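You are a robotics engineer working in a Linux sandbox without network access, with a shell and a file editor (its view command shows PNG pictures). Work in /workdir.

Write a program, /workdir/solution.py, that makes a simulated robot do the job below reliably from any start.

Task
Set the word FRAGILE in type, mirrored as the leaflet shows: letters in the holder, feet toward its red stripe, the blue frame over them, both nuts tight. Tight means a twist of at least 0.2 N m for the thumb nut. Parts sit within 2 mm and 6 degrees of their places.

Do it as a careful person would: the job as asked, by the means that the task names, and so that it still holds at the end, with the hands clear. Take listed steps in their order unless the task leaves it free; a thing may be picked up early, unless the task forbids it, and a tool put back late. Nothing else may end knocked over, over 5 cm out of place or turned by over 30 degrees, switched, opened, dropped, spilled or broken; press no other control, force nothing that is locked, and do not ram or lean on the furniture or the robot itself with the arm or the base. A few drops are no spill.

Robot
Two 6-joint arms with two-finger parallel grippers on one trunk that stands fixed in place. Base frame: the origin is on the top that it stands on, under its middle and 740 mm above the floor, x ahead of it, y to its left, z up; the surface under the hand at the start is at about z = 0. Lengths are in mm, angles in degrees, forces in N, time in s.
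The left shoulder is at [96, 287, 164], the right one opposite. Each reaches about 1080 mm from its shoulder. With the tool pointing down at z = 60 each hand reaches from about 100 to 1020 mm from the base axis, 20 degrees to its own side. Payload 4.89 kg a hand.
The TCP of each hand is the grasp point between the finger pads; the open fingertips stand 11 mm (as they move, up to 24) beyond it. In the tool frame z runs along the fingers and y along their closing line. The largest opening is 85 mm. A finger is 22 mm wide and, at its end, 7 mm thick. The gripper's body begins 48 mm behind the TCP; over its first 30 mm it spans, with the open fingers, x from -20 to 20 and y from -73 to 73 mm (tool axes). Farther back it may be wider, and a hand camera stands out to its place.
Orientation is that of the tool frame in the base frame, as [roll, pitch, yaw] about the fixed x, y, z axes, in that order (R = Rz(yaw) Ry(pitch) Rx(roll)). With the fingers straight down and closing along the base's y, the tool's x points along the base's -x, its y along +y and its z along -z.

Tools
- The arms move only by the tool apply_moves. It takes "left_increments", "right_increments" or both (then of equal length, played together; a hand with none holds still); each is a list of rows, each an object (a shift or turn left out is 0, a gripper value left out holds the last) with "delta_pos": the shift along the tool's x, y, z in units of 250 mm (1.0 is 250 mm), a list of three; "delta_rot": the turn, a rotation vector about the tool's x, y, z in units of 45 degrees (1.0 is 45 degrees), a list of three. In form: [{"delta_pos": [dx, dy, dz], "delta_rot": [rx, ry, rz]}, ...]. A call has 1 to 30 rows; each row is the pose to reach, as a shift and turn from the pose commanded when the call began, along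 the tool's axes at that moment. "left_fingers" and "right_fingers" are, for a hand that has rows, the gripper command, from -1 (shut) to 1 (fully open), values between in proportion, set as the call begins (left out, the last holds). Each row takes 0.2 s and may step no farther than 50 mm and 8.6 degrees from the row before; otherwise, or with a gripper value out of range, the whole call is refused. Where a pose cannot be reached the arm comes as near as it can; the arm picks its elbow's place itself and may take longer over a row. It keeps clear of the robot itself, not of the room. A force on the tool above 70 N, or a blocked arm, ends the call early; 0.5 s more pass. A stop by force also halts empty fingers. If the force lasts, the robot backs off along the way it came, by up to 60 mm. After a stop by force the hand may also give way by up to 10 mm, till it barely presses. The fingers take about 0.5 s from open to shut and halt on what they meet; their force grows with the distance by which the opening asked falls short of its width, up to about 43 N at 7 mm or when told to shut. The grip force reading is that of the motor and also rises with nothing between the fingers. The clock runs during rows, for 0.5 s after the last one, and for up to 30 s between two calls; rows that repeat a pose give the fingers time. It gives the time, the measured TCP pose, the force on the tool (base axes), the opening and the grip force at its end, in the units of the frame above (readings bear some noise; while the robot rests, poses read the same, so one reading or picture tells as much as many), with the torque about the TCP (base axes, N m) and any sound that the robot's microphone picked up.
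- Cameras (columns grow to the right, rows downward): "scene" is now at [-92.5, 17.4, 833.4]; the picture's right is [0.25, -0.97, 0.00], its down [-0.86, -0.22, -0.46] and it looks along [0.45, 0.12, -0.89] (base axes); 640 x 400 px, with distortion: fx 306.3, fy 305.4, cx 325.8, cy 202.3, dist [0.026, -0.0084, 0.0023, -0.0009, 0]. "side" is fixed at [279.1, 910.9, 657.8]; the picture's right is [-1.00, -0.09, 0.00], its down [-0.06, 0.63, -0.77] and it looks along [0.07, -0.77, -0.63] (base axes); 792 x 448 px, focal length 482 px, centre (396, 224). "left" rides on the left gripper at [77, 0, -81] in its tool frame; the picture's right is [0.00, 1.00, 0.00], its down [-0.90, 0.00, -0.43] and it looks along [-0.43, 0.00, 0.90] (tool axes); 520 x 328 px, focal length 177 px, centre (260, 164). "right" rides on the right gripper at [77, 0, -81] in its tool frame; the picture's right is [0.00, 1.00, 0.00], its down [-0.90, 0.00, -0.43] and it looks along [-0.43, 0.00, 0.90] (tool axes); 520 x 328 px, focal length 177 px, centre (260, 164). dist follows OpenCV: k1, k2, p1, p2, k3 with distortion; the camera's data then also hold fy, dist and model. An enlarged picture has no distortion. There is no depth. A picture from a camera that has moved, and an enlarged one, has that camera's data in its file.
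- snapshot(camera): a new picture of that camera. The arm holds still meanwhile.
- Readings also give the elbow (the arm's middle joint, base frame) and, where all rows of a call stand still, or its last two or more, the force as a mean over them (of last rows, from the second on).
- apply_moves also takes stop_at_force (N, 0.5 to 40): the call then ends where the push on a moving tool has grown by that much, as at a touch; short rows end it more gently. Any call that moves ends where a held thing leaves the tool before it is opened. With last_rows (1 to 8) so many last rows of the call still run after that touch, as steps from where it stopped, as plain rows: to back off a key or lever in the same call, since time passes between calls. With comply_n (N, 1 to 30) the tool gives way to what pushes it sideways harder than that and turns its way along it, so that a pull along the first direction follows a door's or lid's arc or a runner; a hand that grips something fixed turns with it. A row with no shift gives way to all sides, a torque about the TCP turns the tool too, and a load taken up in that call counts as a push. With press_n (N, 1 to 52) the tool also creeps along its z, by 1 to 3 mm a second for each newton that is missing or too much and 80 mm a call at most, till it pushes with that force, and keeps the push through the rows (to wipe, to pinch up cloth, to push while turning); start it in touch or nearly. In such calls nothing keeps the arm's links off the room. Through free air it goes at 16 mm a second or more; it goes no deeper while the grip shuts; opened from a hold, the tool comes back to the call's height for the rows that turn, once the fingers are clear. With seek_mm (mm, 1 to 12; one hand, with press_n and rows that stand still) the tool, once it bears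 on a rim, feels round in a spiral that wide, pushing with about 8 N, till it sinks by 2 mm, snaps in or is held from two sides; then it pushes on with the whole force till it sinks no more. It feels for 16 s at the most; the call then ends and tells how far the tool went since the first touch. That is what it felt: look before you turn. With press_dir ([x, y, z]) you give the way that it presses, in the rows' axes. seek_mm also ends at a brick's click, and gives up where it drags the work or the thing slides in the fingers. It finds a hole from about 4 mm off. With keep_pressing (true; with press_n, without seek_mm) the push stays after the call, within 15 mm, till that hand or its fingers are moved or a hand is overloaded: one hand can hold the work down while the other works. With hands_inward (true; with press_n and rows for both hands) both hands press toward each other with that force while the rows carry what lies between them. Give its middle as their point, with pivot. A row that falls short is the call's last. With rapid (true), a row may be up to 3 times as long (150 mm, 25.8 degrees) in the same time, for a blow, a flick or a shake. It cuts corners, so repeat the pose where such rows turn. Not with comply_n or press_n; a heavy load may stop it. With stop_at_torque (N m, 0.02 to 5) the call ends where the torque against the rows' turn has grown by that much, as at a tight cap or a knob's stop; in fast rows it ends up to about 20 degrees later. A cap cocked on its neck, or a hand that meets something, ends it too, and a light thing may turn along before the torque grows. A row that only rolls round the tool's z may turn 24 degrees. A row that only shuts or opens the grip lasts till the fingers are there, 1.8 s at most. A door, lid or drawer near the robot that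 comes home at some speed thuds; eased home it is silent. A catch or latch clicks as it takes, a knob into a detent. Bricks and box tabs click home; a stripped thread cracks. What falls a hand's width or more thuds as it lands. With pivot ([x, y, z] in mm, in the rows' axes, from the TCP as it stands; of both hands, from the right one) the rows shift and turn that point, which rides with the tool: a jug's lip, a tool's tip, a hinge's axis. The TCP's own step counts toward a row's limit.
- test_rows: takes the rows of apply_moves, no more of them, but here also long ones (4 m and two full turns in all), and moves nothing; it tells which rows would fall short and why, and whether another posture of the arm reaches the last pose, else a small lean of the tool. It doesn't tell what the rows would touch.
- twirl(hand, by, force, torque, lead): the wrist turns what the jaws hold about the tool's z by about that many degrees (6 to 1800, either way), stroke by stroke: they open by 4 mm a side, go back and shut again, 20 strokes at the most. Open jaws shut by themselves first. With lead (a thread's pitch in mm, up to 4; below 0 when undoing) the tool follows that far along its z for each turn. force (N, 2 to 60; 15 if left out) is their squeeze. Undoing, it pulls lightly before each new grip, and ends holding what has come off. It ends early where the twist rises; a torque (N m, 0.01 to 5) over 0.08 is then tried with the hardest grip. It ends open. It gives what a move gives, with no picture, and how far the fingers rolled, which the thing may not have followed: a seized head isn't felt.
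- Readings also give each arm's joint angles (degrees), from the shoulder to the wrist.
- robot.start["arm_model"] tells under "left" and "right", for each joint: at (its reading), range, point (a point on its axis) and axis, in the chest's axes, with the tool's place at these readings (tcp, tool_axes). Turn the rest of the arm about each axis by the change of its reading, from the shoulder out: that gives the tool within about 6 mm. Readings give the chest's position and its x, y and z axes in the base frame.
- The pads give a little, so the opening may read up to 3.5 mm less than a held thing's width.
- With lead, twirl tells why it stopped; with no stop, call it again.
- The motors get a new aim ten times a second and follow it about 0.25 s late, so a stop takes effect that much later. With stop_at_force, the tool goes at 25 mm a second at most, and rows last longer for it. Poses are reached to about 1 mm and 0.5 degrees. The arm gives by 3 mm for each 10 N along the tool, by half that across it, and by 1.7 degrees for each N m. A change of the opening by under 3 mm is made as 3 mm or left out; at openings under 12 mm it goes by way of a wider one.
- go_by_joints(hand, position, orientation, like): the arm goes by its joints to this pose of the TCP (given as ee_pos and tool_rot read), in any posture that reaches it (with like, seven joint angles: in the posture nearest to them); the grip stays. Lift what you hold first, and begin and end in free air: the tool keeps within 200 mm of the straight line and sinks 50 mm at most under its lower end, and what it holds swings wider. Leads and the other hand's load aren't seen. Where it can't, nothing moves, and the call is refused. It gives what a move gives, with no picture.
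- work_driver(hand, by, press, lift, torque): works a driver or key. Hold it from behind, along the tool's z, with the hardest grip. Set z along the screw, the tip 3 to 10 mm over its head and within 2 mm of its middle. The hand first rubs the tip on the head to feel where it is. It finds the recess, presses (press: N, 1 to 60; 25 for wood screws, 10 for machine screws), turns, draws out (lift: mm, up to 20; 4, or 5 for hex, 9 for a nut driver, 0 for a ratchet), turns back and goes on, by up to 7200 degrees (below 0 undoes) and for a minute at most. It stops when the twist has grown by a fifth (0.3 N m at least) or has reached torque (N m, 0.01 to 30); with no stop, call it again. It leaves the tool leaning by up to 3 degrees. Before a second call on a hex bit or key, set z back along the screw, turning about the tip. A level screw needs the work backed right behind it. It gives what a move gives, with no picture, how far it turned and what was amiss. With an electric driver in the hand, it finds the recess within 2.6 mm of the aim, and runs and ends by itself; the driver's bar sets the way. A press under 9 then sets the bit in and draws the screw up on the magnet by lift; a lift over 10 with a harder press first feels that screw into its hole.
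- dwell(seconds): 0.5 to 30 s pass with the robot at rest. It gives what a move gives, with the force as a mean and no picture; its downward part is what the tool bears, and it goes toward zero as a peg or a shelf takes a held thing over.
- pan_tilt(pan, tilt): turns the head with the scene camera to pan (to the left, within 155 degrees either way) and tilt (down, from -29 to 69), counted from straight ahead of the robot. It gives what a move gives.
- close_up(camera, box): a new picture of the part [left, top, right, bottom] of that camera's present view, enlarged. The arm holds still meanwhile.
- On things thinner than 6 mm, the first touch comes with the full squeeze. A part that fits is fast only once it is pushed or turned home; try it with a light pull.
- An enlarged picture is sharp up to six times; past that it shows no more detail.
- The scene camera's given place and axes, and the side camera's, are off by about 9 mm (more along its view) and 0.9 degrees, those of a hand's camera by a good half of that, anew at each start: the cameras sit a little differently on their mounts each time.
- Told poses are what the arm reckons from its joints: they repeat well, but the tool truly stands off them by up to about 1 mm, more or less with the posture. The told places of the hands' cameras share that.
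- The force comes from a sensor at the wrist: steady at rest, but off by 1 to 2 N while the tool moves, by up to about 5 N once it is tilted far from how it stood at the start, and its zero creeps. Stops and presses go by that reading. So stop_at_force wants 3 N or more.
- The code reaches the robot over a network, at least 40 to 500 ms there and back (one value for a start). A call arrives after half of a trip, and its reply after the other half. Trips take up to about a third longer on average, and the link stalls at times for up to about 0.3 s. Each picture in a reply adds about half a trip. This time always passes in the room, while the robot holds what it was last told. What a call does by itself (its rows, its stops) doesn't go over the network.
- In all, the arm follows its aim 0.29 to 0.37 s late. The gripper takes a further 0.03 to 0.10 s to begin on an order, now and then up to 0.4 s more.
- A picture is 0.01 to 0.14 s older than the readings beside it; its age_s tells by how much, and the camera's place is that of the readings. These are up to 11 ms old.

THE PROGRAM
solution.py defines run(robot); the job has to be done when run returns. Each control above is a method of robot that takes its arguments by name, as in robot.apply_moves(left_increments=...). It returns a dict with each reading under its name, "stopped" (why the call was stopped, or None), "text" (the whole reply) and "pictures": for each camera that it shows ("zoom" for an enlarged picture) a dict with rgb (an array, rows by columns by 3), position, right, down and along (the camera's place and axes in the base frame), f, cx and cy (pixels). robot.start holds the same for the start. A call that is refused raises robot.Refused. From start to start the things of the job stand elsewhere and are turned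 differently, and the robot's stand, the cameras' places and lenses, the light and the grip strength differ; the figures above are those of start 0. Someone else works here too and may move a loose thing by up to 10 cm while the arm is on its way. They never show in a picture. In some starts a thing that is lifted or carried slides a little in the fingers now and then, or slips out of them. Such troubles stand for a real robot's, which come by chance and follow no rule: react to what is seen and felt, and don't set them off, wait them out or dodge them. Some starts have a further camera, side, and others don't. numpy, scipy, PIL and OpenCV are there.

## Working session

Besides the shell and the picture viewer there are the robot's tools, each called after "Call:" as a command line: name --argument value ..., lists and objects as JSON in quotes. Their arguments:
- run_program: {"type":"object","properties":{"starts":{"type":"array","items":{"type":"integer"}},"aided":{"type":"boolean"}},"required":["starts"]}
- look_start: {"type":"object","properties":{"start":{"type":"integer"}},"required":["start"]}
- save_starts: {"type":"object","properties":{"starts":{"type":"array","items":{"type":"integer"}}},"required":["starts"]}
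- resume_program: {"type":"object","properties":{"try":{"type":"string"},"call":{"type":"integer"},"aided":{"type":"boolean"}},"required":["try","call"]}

Start 0 reads:
time_s: 0.0
left_ee_pos: [632.2, 437.0, 283.5]
left_tool_rot: [-179.9, 0.0, -180.0]
left_wrist_force: [0.0, 0.0, 0.0]
left_moment: [0.0, 0.0, 0.0]
left_width: 85.1
left_gripper_force: 0.1
left_joint angles: [-15.3, 9.3, 0.0, 89.2, 98.5, 90.0, -15.3]
left_elbow: [127.9, 431.0, 582.9]
right_ee_pos: [554.1, -88.0, 256.6]
right_tool_rot: [-180.0, 0.1, -180.0]
right_wrist_force: [0.0, 0.0, 0.0]
right_moment: [0.0, 0.0, 0.0]
right_width: 85.1
right_gripper_force: 0.1
right_joint angles: [20.9, 13.0, 0.0, 88.7, 101.9, 90.0, 20.9]
right_elbow: [147.0, -378.9, 578.1]
chest position: [0.2, -0.1, 164.0]
chest axes: [[1.0, 0.0, 0.0], [0.0, 1.0, 0.0], [0.0, 0.0, 1.0]]
head pan, tilt: [14.5, 62.5]
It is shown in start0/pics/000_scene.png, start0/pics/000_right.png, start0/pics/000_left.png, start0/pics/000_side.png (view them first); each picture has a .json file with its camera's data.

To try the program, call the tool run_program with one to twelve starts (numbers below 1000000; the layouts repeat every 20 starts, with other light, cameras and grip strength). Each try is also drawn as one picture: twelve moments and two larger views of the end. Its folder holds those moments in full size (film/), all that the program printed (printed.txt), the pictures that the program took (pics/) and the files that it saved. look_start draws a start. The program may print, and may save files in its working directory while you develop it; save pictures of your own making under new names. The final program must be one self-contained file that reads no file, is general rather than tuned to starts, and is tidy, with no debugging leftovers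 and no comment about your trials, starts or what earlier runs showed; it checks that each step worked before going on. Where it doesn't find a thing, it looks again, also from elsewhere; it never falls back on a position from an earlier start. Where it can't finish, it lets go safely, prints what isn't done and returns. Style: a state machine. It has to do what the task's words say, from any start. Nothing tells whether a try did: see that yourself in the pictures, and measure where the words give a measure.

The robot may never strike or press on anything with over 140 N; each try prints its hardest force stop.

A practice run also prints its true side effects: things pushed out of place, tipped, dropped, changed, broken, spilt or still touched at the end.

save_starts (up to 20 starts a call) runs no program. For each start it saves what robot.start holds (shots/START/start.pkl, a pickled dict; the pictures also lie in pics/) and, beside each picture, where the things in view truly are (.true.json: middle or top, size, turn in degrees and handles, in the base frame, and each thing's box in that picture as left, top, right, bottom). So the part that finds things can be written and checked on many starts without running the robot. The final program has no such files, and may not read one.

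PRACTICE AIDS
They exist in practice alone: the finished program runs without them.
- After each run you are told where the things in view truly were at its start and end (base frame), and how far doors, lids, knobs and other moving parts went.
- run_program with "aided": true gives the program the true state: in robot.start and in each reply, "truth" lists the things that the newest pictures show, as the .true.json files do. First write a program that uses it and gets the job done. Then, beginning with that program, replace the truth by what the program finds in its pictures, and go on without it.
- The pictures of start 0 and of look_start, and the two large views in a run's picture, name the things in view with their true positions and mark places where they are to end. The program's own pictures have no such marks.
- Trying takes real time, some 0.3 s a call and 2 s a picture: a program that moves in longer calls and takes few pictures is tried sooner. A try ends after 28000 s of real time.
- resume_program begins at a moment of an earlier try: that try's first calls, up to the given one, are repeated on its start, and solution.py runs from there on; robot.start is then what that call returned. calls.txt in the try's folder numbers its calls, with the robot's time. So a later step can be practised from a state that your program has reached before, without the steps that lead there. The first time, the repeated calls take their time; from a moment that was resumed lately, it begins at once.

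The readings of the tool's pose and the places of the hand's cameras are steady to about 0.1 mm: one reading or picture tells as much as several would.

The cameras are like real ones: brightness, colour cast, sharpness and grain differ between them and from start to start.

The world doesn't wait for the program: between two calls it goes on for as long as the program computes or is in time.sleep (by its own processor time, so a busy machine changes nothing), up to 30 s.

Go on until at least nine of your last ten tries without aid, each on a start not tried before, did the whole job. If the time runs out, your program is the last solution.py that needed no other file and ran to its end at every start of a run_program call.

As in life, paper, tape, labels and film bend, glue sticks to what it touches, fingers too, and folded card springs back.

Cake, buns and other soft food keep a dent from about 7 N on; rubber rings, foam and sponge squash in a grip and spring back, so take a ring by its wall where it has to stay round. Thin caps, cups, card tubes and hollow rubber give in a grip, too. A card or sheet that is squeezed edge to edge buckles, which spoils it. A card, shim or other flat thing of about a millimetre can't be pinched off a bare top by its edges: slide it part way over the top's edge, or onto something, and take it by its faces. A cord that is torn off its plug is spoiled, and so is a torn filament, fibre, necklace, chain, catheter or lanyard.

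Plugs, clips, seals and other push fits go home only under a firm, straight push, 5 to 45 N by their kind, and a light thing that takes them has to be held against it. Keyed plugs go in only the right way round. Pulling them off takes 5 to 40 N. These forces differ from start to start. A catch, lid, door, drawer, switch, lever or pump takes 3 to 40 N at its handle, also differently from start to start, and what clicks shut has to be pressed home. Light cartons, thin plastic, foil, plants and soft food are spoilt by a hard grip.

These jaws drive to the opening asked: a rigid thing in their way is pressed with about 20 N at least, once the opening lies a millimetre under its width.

```bash
cd /workdir; ls -laR . | head -50; for f in start0/pics/*.json; do echo $f; cat $f; echo; done; nproc; python3 -c "import cv2, scipy, numpy; print(cv2.__version__, scipy.__version__, numpy.__version__)"
```

```text
.:
total 16
drwxr-xr-x  4 agent agent 4096 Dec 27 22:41 .
drwxr-xr-x 22 root  root  4096 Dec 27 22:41 ..
drwxr-xr-x  2 agent agent 4096 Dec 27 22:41 pics
drwxr-xr-x  3 agent agent 4096 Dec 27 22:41 start0

./pics:
total 8
drwxr-xr-x 2 agent agent 4096 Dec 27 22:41 .
drwxr-xr-x 4 agent agent 4096 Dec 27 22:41 ..

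./start0:
total 12
drwxr-xr-x 3 agent agent 4096 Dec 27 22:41 .
drwxr-xr-x 4 agent agent 4096 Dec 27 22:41 ..
drwxr-xr-x 2 agent agent 4096 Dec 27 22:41 pics

./start0/pics:
total 1316
drwxr-xr-x 2 agent agent   4096 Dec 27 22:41 .
drwxr-xr-x 3 agent agent   4096 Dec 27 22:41 ..
-rw-r--r-- 1 agent agent    193 Jan  1  1970 000_left.json
-rw-r--r-- 1 agent agent 188730 Jan  1  1970 000_left.png
-rw-r--r-- 1 agent agent    189 Jan  1  1970 000_right.json
-rw-r--r-- 1 agent agent 259979 Jan  1  1970 000_right.png
-rw-r--r-- 1 agent agent    269 Jan  1  1970 000_scene.json
-rw-r--r-- 1 agent agent 340432 Jan  1  1970 000_scene.png
-rw-r--r-- 1 agent agent    196 Jan  1  1970 000_side.json
-rw-r--r-- 1 agent agent 523401 Jan  1  1970 000_side.png
start0/pics/000_left.json
{"position": [555.7, 436.9, 365.5], "right": [-0.0001, 1.0, 0.0003], "down": [0.9023, -0.0001, 0.4311], "along": [0.4311, 0.0003, -0.9023], "f": 176.9, "cx": 260.0, "cy": 164.0, "age_s": 0.033}
start0/pics/000_right.json
{"position": [477.5, -88.4, 337.6], "right": [-0.0007, 1.0, 0.0012], "down": [0.9013, 0.0, 0.4333], "along": [0.4333, 0.0015, -0.9013], "f": 176.9, "cx": 260.0, "cy": 164.0, "age_s": 0.024}
start0/pics/000_scene.json
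{"position": [-92.5, 17.4, 833.4], "right": [0.2509, -0.968, 0.0], "down": [-0.8584, -0.2225, -0.4622], "along": [0.4474, 0.116, -0.8868], "f": 306.3, "cx": 325.8, "cy": 202.3, "fy": 305.4, "dist": [0.026, -0.0084, 0.0023, -0.0009, 0], "model": "radial", "age_s": 0.02}
start0/pics/000_side.json
{"position": [279.1, 910.9, 657.8], "right": [-0.9957, -0.0927, 0.0], "down": [-0.0588, 0.6314, -0.7732], "along": [0.0717, -0.7699, -0.6342], "f": 482.0, "cx": 396.0, "cy": 224.0, "age_s": 0.081}
2
4.12.0 1.16.1 2.3.5
```

View /workdir/start0/pics/000_scene.png

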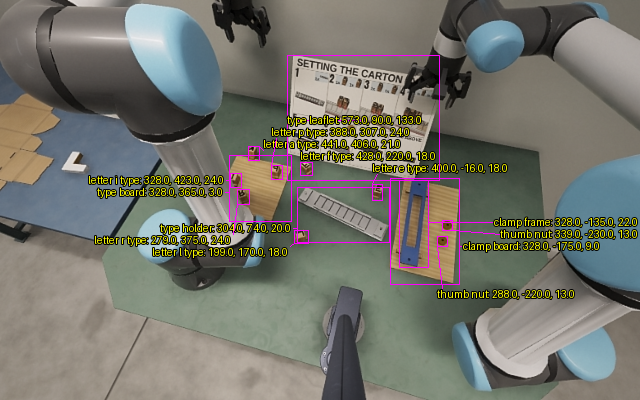

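View /workdir/start0/pics/000_right.png

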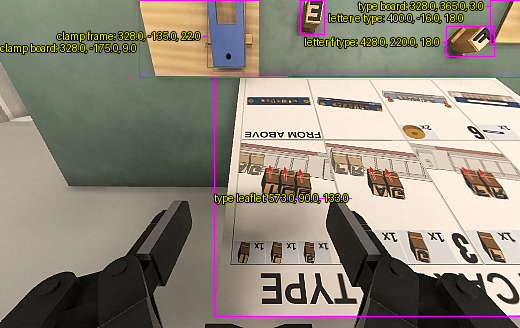

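View /workdir/start0/pics/000_left.png

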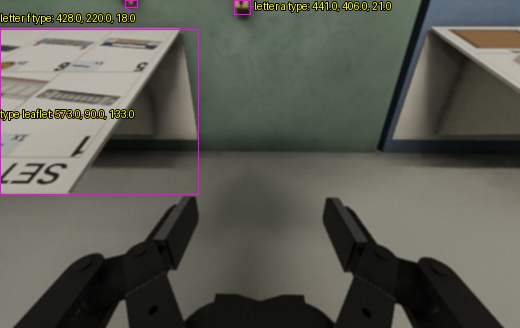

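View /workdir/start0/pics/000_side.png

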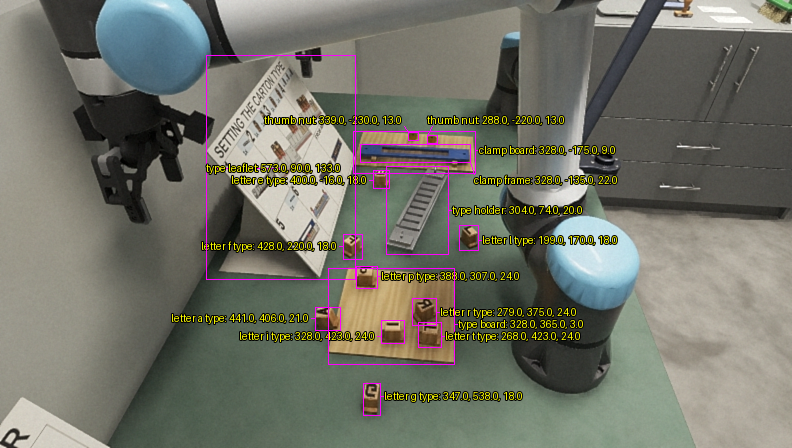

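Call:
save_starts --starts '[0,1,2,3,4,5,6,7,8,9,10,11,12,13,14,15,16,17,18,19]'

```text
shots/0: start.pkl, pics/000_scene.true.json, pics/000_right.true.json, pics/000_left.true.json, pics/000_side.true.json
shots/1: start.pkl, pics/000_scene.true.json, pics/000_right.true.json, pics/000_left.true.json, pics/000_side.true.json
shots/2: start.pkl, pics/000_scene.true.json, pics/000_right.true.json, pics/000_left.true.json, pics/000_side.true.json
shots/3: start.pkl, pics/000_scene.true.json, pics/000_right.true.json, pics/000_left.true.json, pics/000_side.true.json
shots/4: start.pkl, pics/000_scene.true.json, pics/000_right.true.json, pics/000_left.true.json, pics/000_side.true.json
shots/5: start.pkl, pics/000_scene.true.json, pics/000_right.true.json, pics/000_left.true.json, pics/000_side.true.json
shots/6: start.pkl, pics/000_scene.true.json, pics/000_right.true.json, pics/000_left.true.json, pics/000_side.true.json
shots/7: start.pkl, pics/000_scene.true.json, pics/000_right.true.json, pics/000_left.true.json, pics/000_side.true.json
shots/8: start.pkl, pics/000_scene.true.json, pics/000_right.true.json, pics/000_left.true.json, pics/000_side.true.json
shots/9: start.pkl, pics/000_scene.true.json, pics/000_right.true.json, pics/000_left.true.json, pics/000_side.true.json
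shots/10: start.pkl, pics/000_scene.true.json, pics/000_right.true.json, pics/000_left.true.json, pics/000_side.true.json
shots/11: start.pkl, pics/000_scene.true.json, pics/000_right.true.json, pics/000_left.true.json, pics/000_side.true.json
shots/12: start.pkl, pics/000_scene.true.json, pics/000_right.true.json, pics/000_left.true.json, pics/000_side.true.json
shots/13: start.pkl, pics/000_scene.true.json, pics/000_right.true.json, pics/000_left.true.json, pics/000_side.true.json
shots/14: start.pkl, pics/000_scene.true.json, pics/000_right.true.json, pics/000_left.true.json, pics/000_side.true.json
shots/15: start.pkl, pics/000_scene.true.json, pics/000_right.true.json, pics/000_left.true.json, pics/000_side.true.json
shots/16: start.pkl, pics/000_scene.true.json, pics/000_right.true.json, pics/000_left.true.json, pics/000_side.true.json
shots/17: start.pkl, pics/000_scene.true.json, pics/000_right.true.json, pics/000_left.true.json, pics/000_side.true.json
shots/18: start.pkl, pics/000_scene.true.json, pics/000_right.true.json, pics/000_left.true.json, pics/000_side.true.json
shots/19: start.pkl, pics/000_scene.true.json, pics/000_right.true.json, pics/000_left.true.json, pics/000_side.true.json
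```

```bash
cd /workdir; ls shots/0/pics; cat shots/0/pics/000_side.true.json; echo; python3 -c "
import pickle
d=pickle.load(open('shots/0/start.pkl','rb'))
for k,v in d.items():
    if k=='pictures':
        for c,p in v.items(): print(c,{a:(b if a!='rgb' else b.shape) for a,b in p.items()})
    else: print(k,repr(v))
"
```

```text
000_left.json
000_left.png
000_left.true.json
000_right.json
000_right.png
000_right.true.json
000_scene.json
000_scene.png
000_scene.true.json
000_side.json
000_side.png
000_side.true.json
{"time_s": 0.0, "things": [{"name": "type holder", "centre": [304.0, 74.0, 20.0], "size": [280.0, 56.0, 40.0], "yaw": 76.0, "tilt": 0, "foot_top_z": [0.0, 40.0], "box": [386, 166, 448, 254]}, {"name": "letter g type", "centre": [347.0, 538.0, 18.0], "size": [21.0, 36.0, 36.0], "yaw": -1.0, "tilt": 0, "foot_top_z": [0.0, 36.0], "box": [363, 383, 380, 415]}, {"name": "letter e type", "centre": [400.0, -16.0, 18.0], "size": [21.0, 36.0, 36.0], "yaw": 86.0, "tilt": 0, "foot_top_z": [0.0, 36.0], "box": [373, 170, 389, 188]}, {"name": "letter i type", "centre": [328.0, 423.0, 24.0], "size": [21.0, 36.0, 36.0], "yaw": -85.0, "tilt": 0, "foot_top_z": [6.0, 42.0], "box": [381, 320, 404, 343]}, {"name": "letter r type", "centre": [279.0, 375.0, 24.0], "size": [21.0, 36.0, 36.0], "yaw": 126.0, "tilt": 0, "foot_top_z": [6.0, 42.0], "box": [412, 298, 436, 325]}, {"name": "letter f type", "centre": [428.0, 220.0, 18.0], "size": [21.0, 36.0, 36.0], "yaw": 146.0, "tilt": 0, "foot_top_z": [0.0, 36.0], "box": [343, 234, 362, 259]}, {"name": "letter l type", "centre": [199.0, 170.0, 18.0], "size": [21.0, 36.0, 36.0], "yaw": 34.0, "tilt": 0, "foot_top_z": [0.0, 36.0], "box": [459, 225, 478, 250]}, {"name": "letter a type", "centre": [441.0, 406.0, 21.0], "size": [21.0, 36.0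, 36.0], "yaw": -91.0, "tilt": 13, "foot_top_z": [0.0, 43.0], "box": [315, 307, 340, 330]}, {"name": "clamp frame", "centre": [328.0, -135.0, 22.0], "size": [272.0, 48.0, 8.0], "yaw": 0.0, "tilt": 0, "foot_top_z": [18.0, 26.0], "box": [360, 144, 470, 162]}, {"name": "thumb nut", "centre": [288.0, -220.0, 13.0], "size": [26.0, 26.0, 13.0], "yaw": 90.0, "tilt": 0, "foot_top_z": [6.0, 19.0], "box": [427, 135, 437, 143]}, {"name": "thumb nut", "centre": [339.0, -230.0, 13.0], "size": [26.0, 26.0, 13.0], "yaw": 9.0, "tilt": 0, "foot_top_z": [6.0, 19.0], "box": [408, 132, 418, 140]}, {"name": "type leaflet", "centre": [573.0, 90.0, 133.0], "size": [420.0, 193.0, 265.0], "yaw": -90.0, "tilt": 0, "foot_top_z": [0.0, 266.0], "box": [206, 55, 355, 279]}, {"name": "clamp board", "centre": [328.0, -175.0, 9.0], "size": [170.0, 300.0, 18.0], "yaw": -90.0, "tilt": 0, "foot_top_z": [0.0, 18.0], "box": [353, 131, 475, 173]}, {"name": "letter p type", "centre": [388.0, 307.0, 24.0], "size": [21.0, 36.0, 36.0], "yaw": -88.0, "tilt": 0, "foot_top_z": [6.0, 42.0], "box": [356, 266, 377, 288]}, {"name": "type board", "centre": [328.0, 365.0, 3.0], "size": [190.0, 200.0, 6.0], "yaw": -90.0, "tilt": 0, "foot_top_z": [0.0, 6.0], "box": [328, 268, 454, 364]}, {"name": "letter t type", "centre": [268.0, 423.0, 24.0], "size": [21.0, 36.0, 36.0], "yaw": -93.0, "tilt": 0, "foot_top_z": [6.0, 42.0], "box": [418, 322, 441, 347]}]}
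stopped None
text 'time_s: 0.0\nleft_ee_pos: [632.2, 437.0, 283.5]\nleft_tool_rot: [-179.9, 0.0, -180.0]\nleft_wrist_force: [0.0, 0.0, 0.0]\nleft_moment: [0.0, 0.0, 0.0]\nleft_width: 85.1\nleft_gripper_force: 0.1\nleft_joint angles: [-15.3, 9.3, 0.0, 89.2, 98.5, 90.0, -15.3]\nleft_elbow: [127.9, 431.0, 582.9]\nright_ee_pos: [554.1, -88.0, 256.6]\nright_tool_rot: [-180.0, 0.1, -180.0]\nright_wrist_force: [0.0, 0.0, 0.0]\nright_moment: [0.0, 0.0, 0.0]\nright_width: 85.1\nright_gripper_force: 0.1\nright_joint angles: [20.9, 13.0, 0.0, 88.7, 101.9, 90.0, 20.9]\nright_elbow: [147.0, -378.9, 578.1]\nchest position: [0.2, -0.1, 164.0]\nchest axes: [[1.0, 0.0, 0.0], [0.0, 1.0, 0.0], [0.0, 0.0, 1.0]]\nhead pan, tilt: [14.5, 62.5]'
time_s 0.0
left_ee_pos [632.2, 437.0, 283.5]
left_tool_rot [-179.9, 0.0, -180.0]
left_wrist_force [0.0, 0.0, 0.0]
left_moment [0.0, 0.0, 0.0]
left_width 85.1
left_gripper_force 0.1
left_joint angles [-15.3, 9.3, 0.0, 89.2, 98.5, 90.0, -15.3]
left_elbow [127.9, 431.0, 582.9]
right_ee_pos [554.1, -88.0, 256.6]
right_tool_rot [-180.0, 0.1, -180.0]
right_wrist_force [0.0, 0.0, 0.0]
right_moment [0.0, 0.0, 0.0]
right_width 85.1
right_gripper_force 0.1
right_joint angles [20.9, 13.0, 0.0, 88.7, 101.9, 90.0, 20.9]
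right_elbow [147.0, -378.9, 578.1]
chest position [0.2, -0.1, 164.0]
chest axes [[1.0, 0.0, 0.0], [0.0, 1.0, 0.0], [0.0, 0.0, 1.0]]
head pan, tilt [14.5, 62.5]
scene {'position': array([-92.5,  17.4, 833.4]), 'right': array([ 0.2509, -0.968 ,  0.    ]), 'down': array([-0.8584, -0.2225, -0.4622]), 'along': array([ 0.4474,  0.116 , -0.8868]), 'f': 306.3, 'cx': 325.8, 'cy': 202.3, 'fy': 305.4, 'dist': array([ 0.026 , -0.0084,  0.0023, -0.0009,  0.    ]), 'model': 'radial', 'age_s': 0.02, 'rgb': (400, 640, 3)}
right {'position': array([477.5, -88.4, 337.6]), 'right': array([-7.0e-04,  1.0e+00,  1.2e-03]), 'down': array([0.9013, 0.    , 0.4333]), 'along': array([ 0.4333,  0.0015, -0.9013]), 'f': 176.9, 'cx': 260.0, 'cy': 164.0, 'age_s': 0.024, 'rgb': (328, 520, 3)}
left {'position': array([555.7, 436.9, 365.5]), 'right': array([-1.e-04,  1.e+00,  3.e-04]), 'down': array([ 9.023e-01, -1.000e-04,  4.311e-01]), 'along': array([ 4.311e-01,  3.000e-04, -9.023e-01]), 'f': 176.9, 'cx': 260.0, 'cy': 164.0, 'age_s': 0.033, 'rgb': (328, 520, 3)}
side {'position': array([279.1, 910.9, 657.8]), 'right': array([-0.9957, -0.0927,  0.    ]), 'down': array([-0.0588,  0.6314, -0.7732]), 'along': array([ 0.0717, -0.7699, -0.6342]), 'f': 482.0, 'cx': 396.0, 'cy': 224.0, 'age_s': 0.081, 'rgb': (448, 792, 3)}
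arm_model {'left': {'at': [-15.26, 9.31, 0.0, 89.18, 98.46, 89.95, -15.27], 'range': [[-170.0, 170.0], [-95.0, 112.0], [0.0, 0.0], [2.0, 164.0], [-66.0, 273.0], [-170.0, 170.0], [-175.0, 175.0]], 'point': [[60.0, 420.0, 0.0], [96.3, 286.9, 0.0], [96.3, 286.9, 0.0], [128.2, 431.3, 419.4], [502.2, 533.4, 361.6], [535.6, 410.9, 361.6], [632.1, 437.1, 261.5]], 'axis': [[0.0, 0.0, -1.0], [-0.2632, 0.9648, 0.0], [0.0, 0.0, 0.0], [-0.2632, 0.9648, 0.0], [0.2632, -0.9648, 0.0], [0.9648, 0.2632, -0.0005], [0.0002, 0.001, 1.0]], 'slides': [False, False, False, False, False, False, False], 'tcp': [632.1, 436.9, 119.5], 'tool_axes': [[-1.0, 0.0002, 0.0002], [0.0002, 1.0, -0.001], [-0.0002, -0.001, -1.0]]}, 'right': {'at': [20.92, 13.04, 0.0, 88.71, 101.87, 90.05, 20.87], 'range': [[-170.0, 170.0], [-95.0, 112.0], [0.0, 0.0], [2.0, 164.0], [-66.0, 273.0], [-170.0, 170.0], [-175.0, 175.0]], 'point': [[60.0, -420.0, 0.0], [10.7, -291.1, 0.0], [10.7, -291.1, 0.0], [147.1, -379.2, 414.1], [505.6, -242.2, 334.2], [460.2, -123.6, 334.2], [553.8, -87.9, 234.4]], 'axis': [[0.0, 0.0, 1.0], [-0.357, 0.9341, 0.0], [0.0, 0.0, 0.0], [-0.357, 0.9341, 0.0], [0.357, -0.9341, 0.0], [-0.9341, -0.357, -0.002], [0.0021, -0.0001, -1.0]], 'slides': [False, False, False, False, False, False, False], 'tcp': [554.1, -87.9, 92.4], 'tool_axes': [[-1.0, -0.0008, -0.0021], [-0.0008, 1.0, -0.0001], [0.0021, -0.0001, -1.0]]}}
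```

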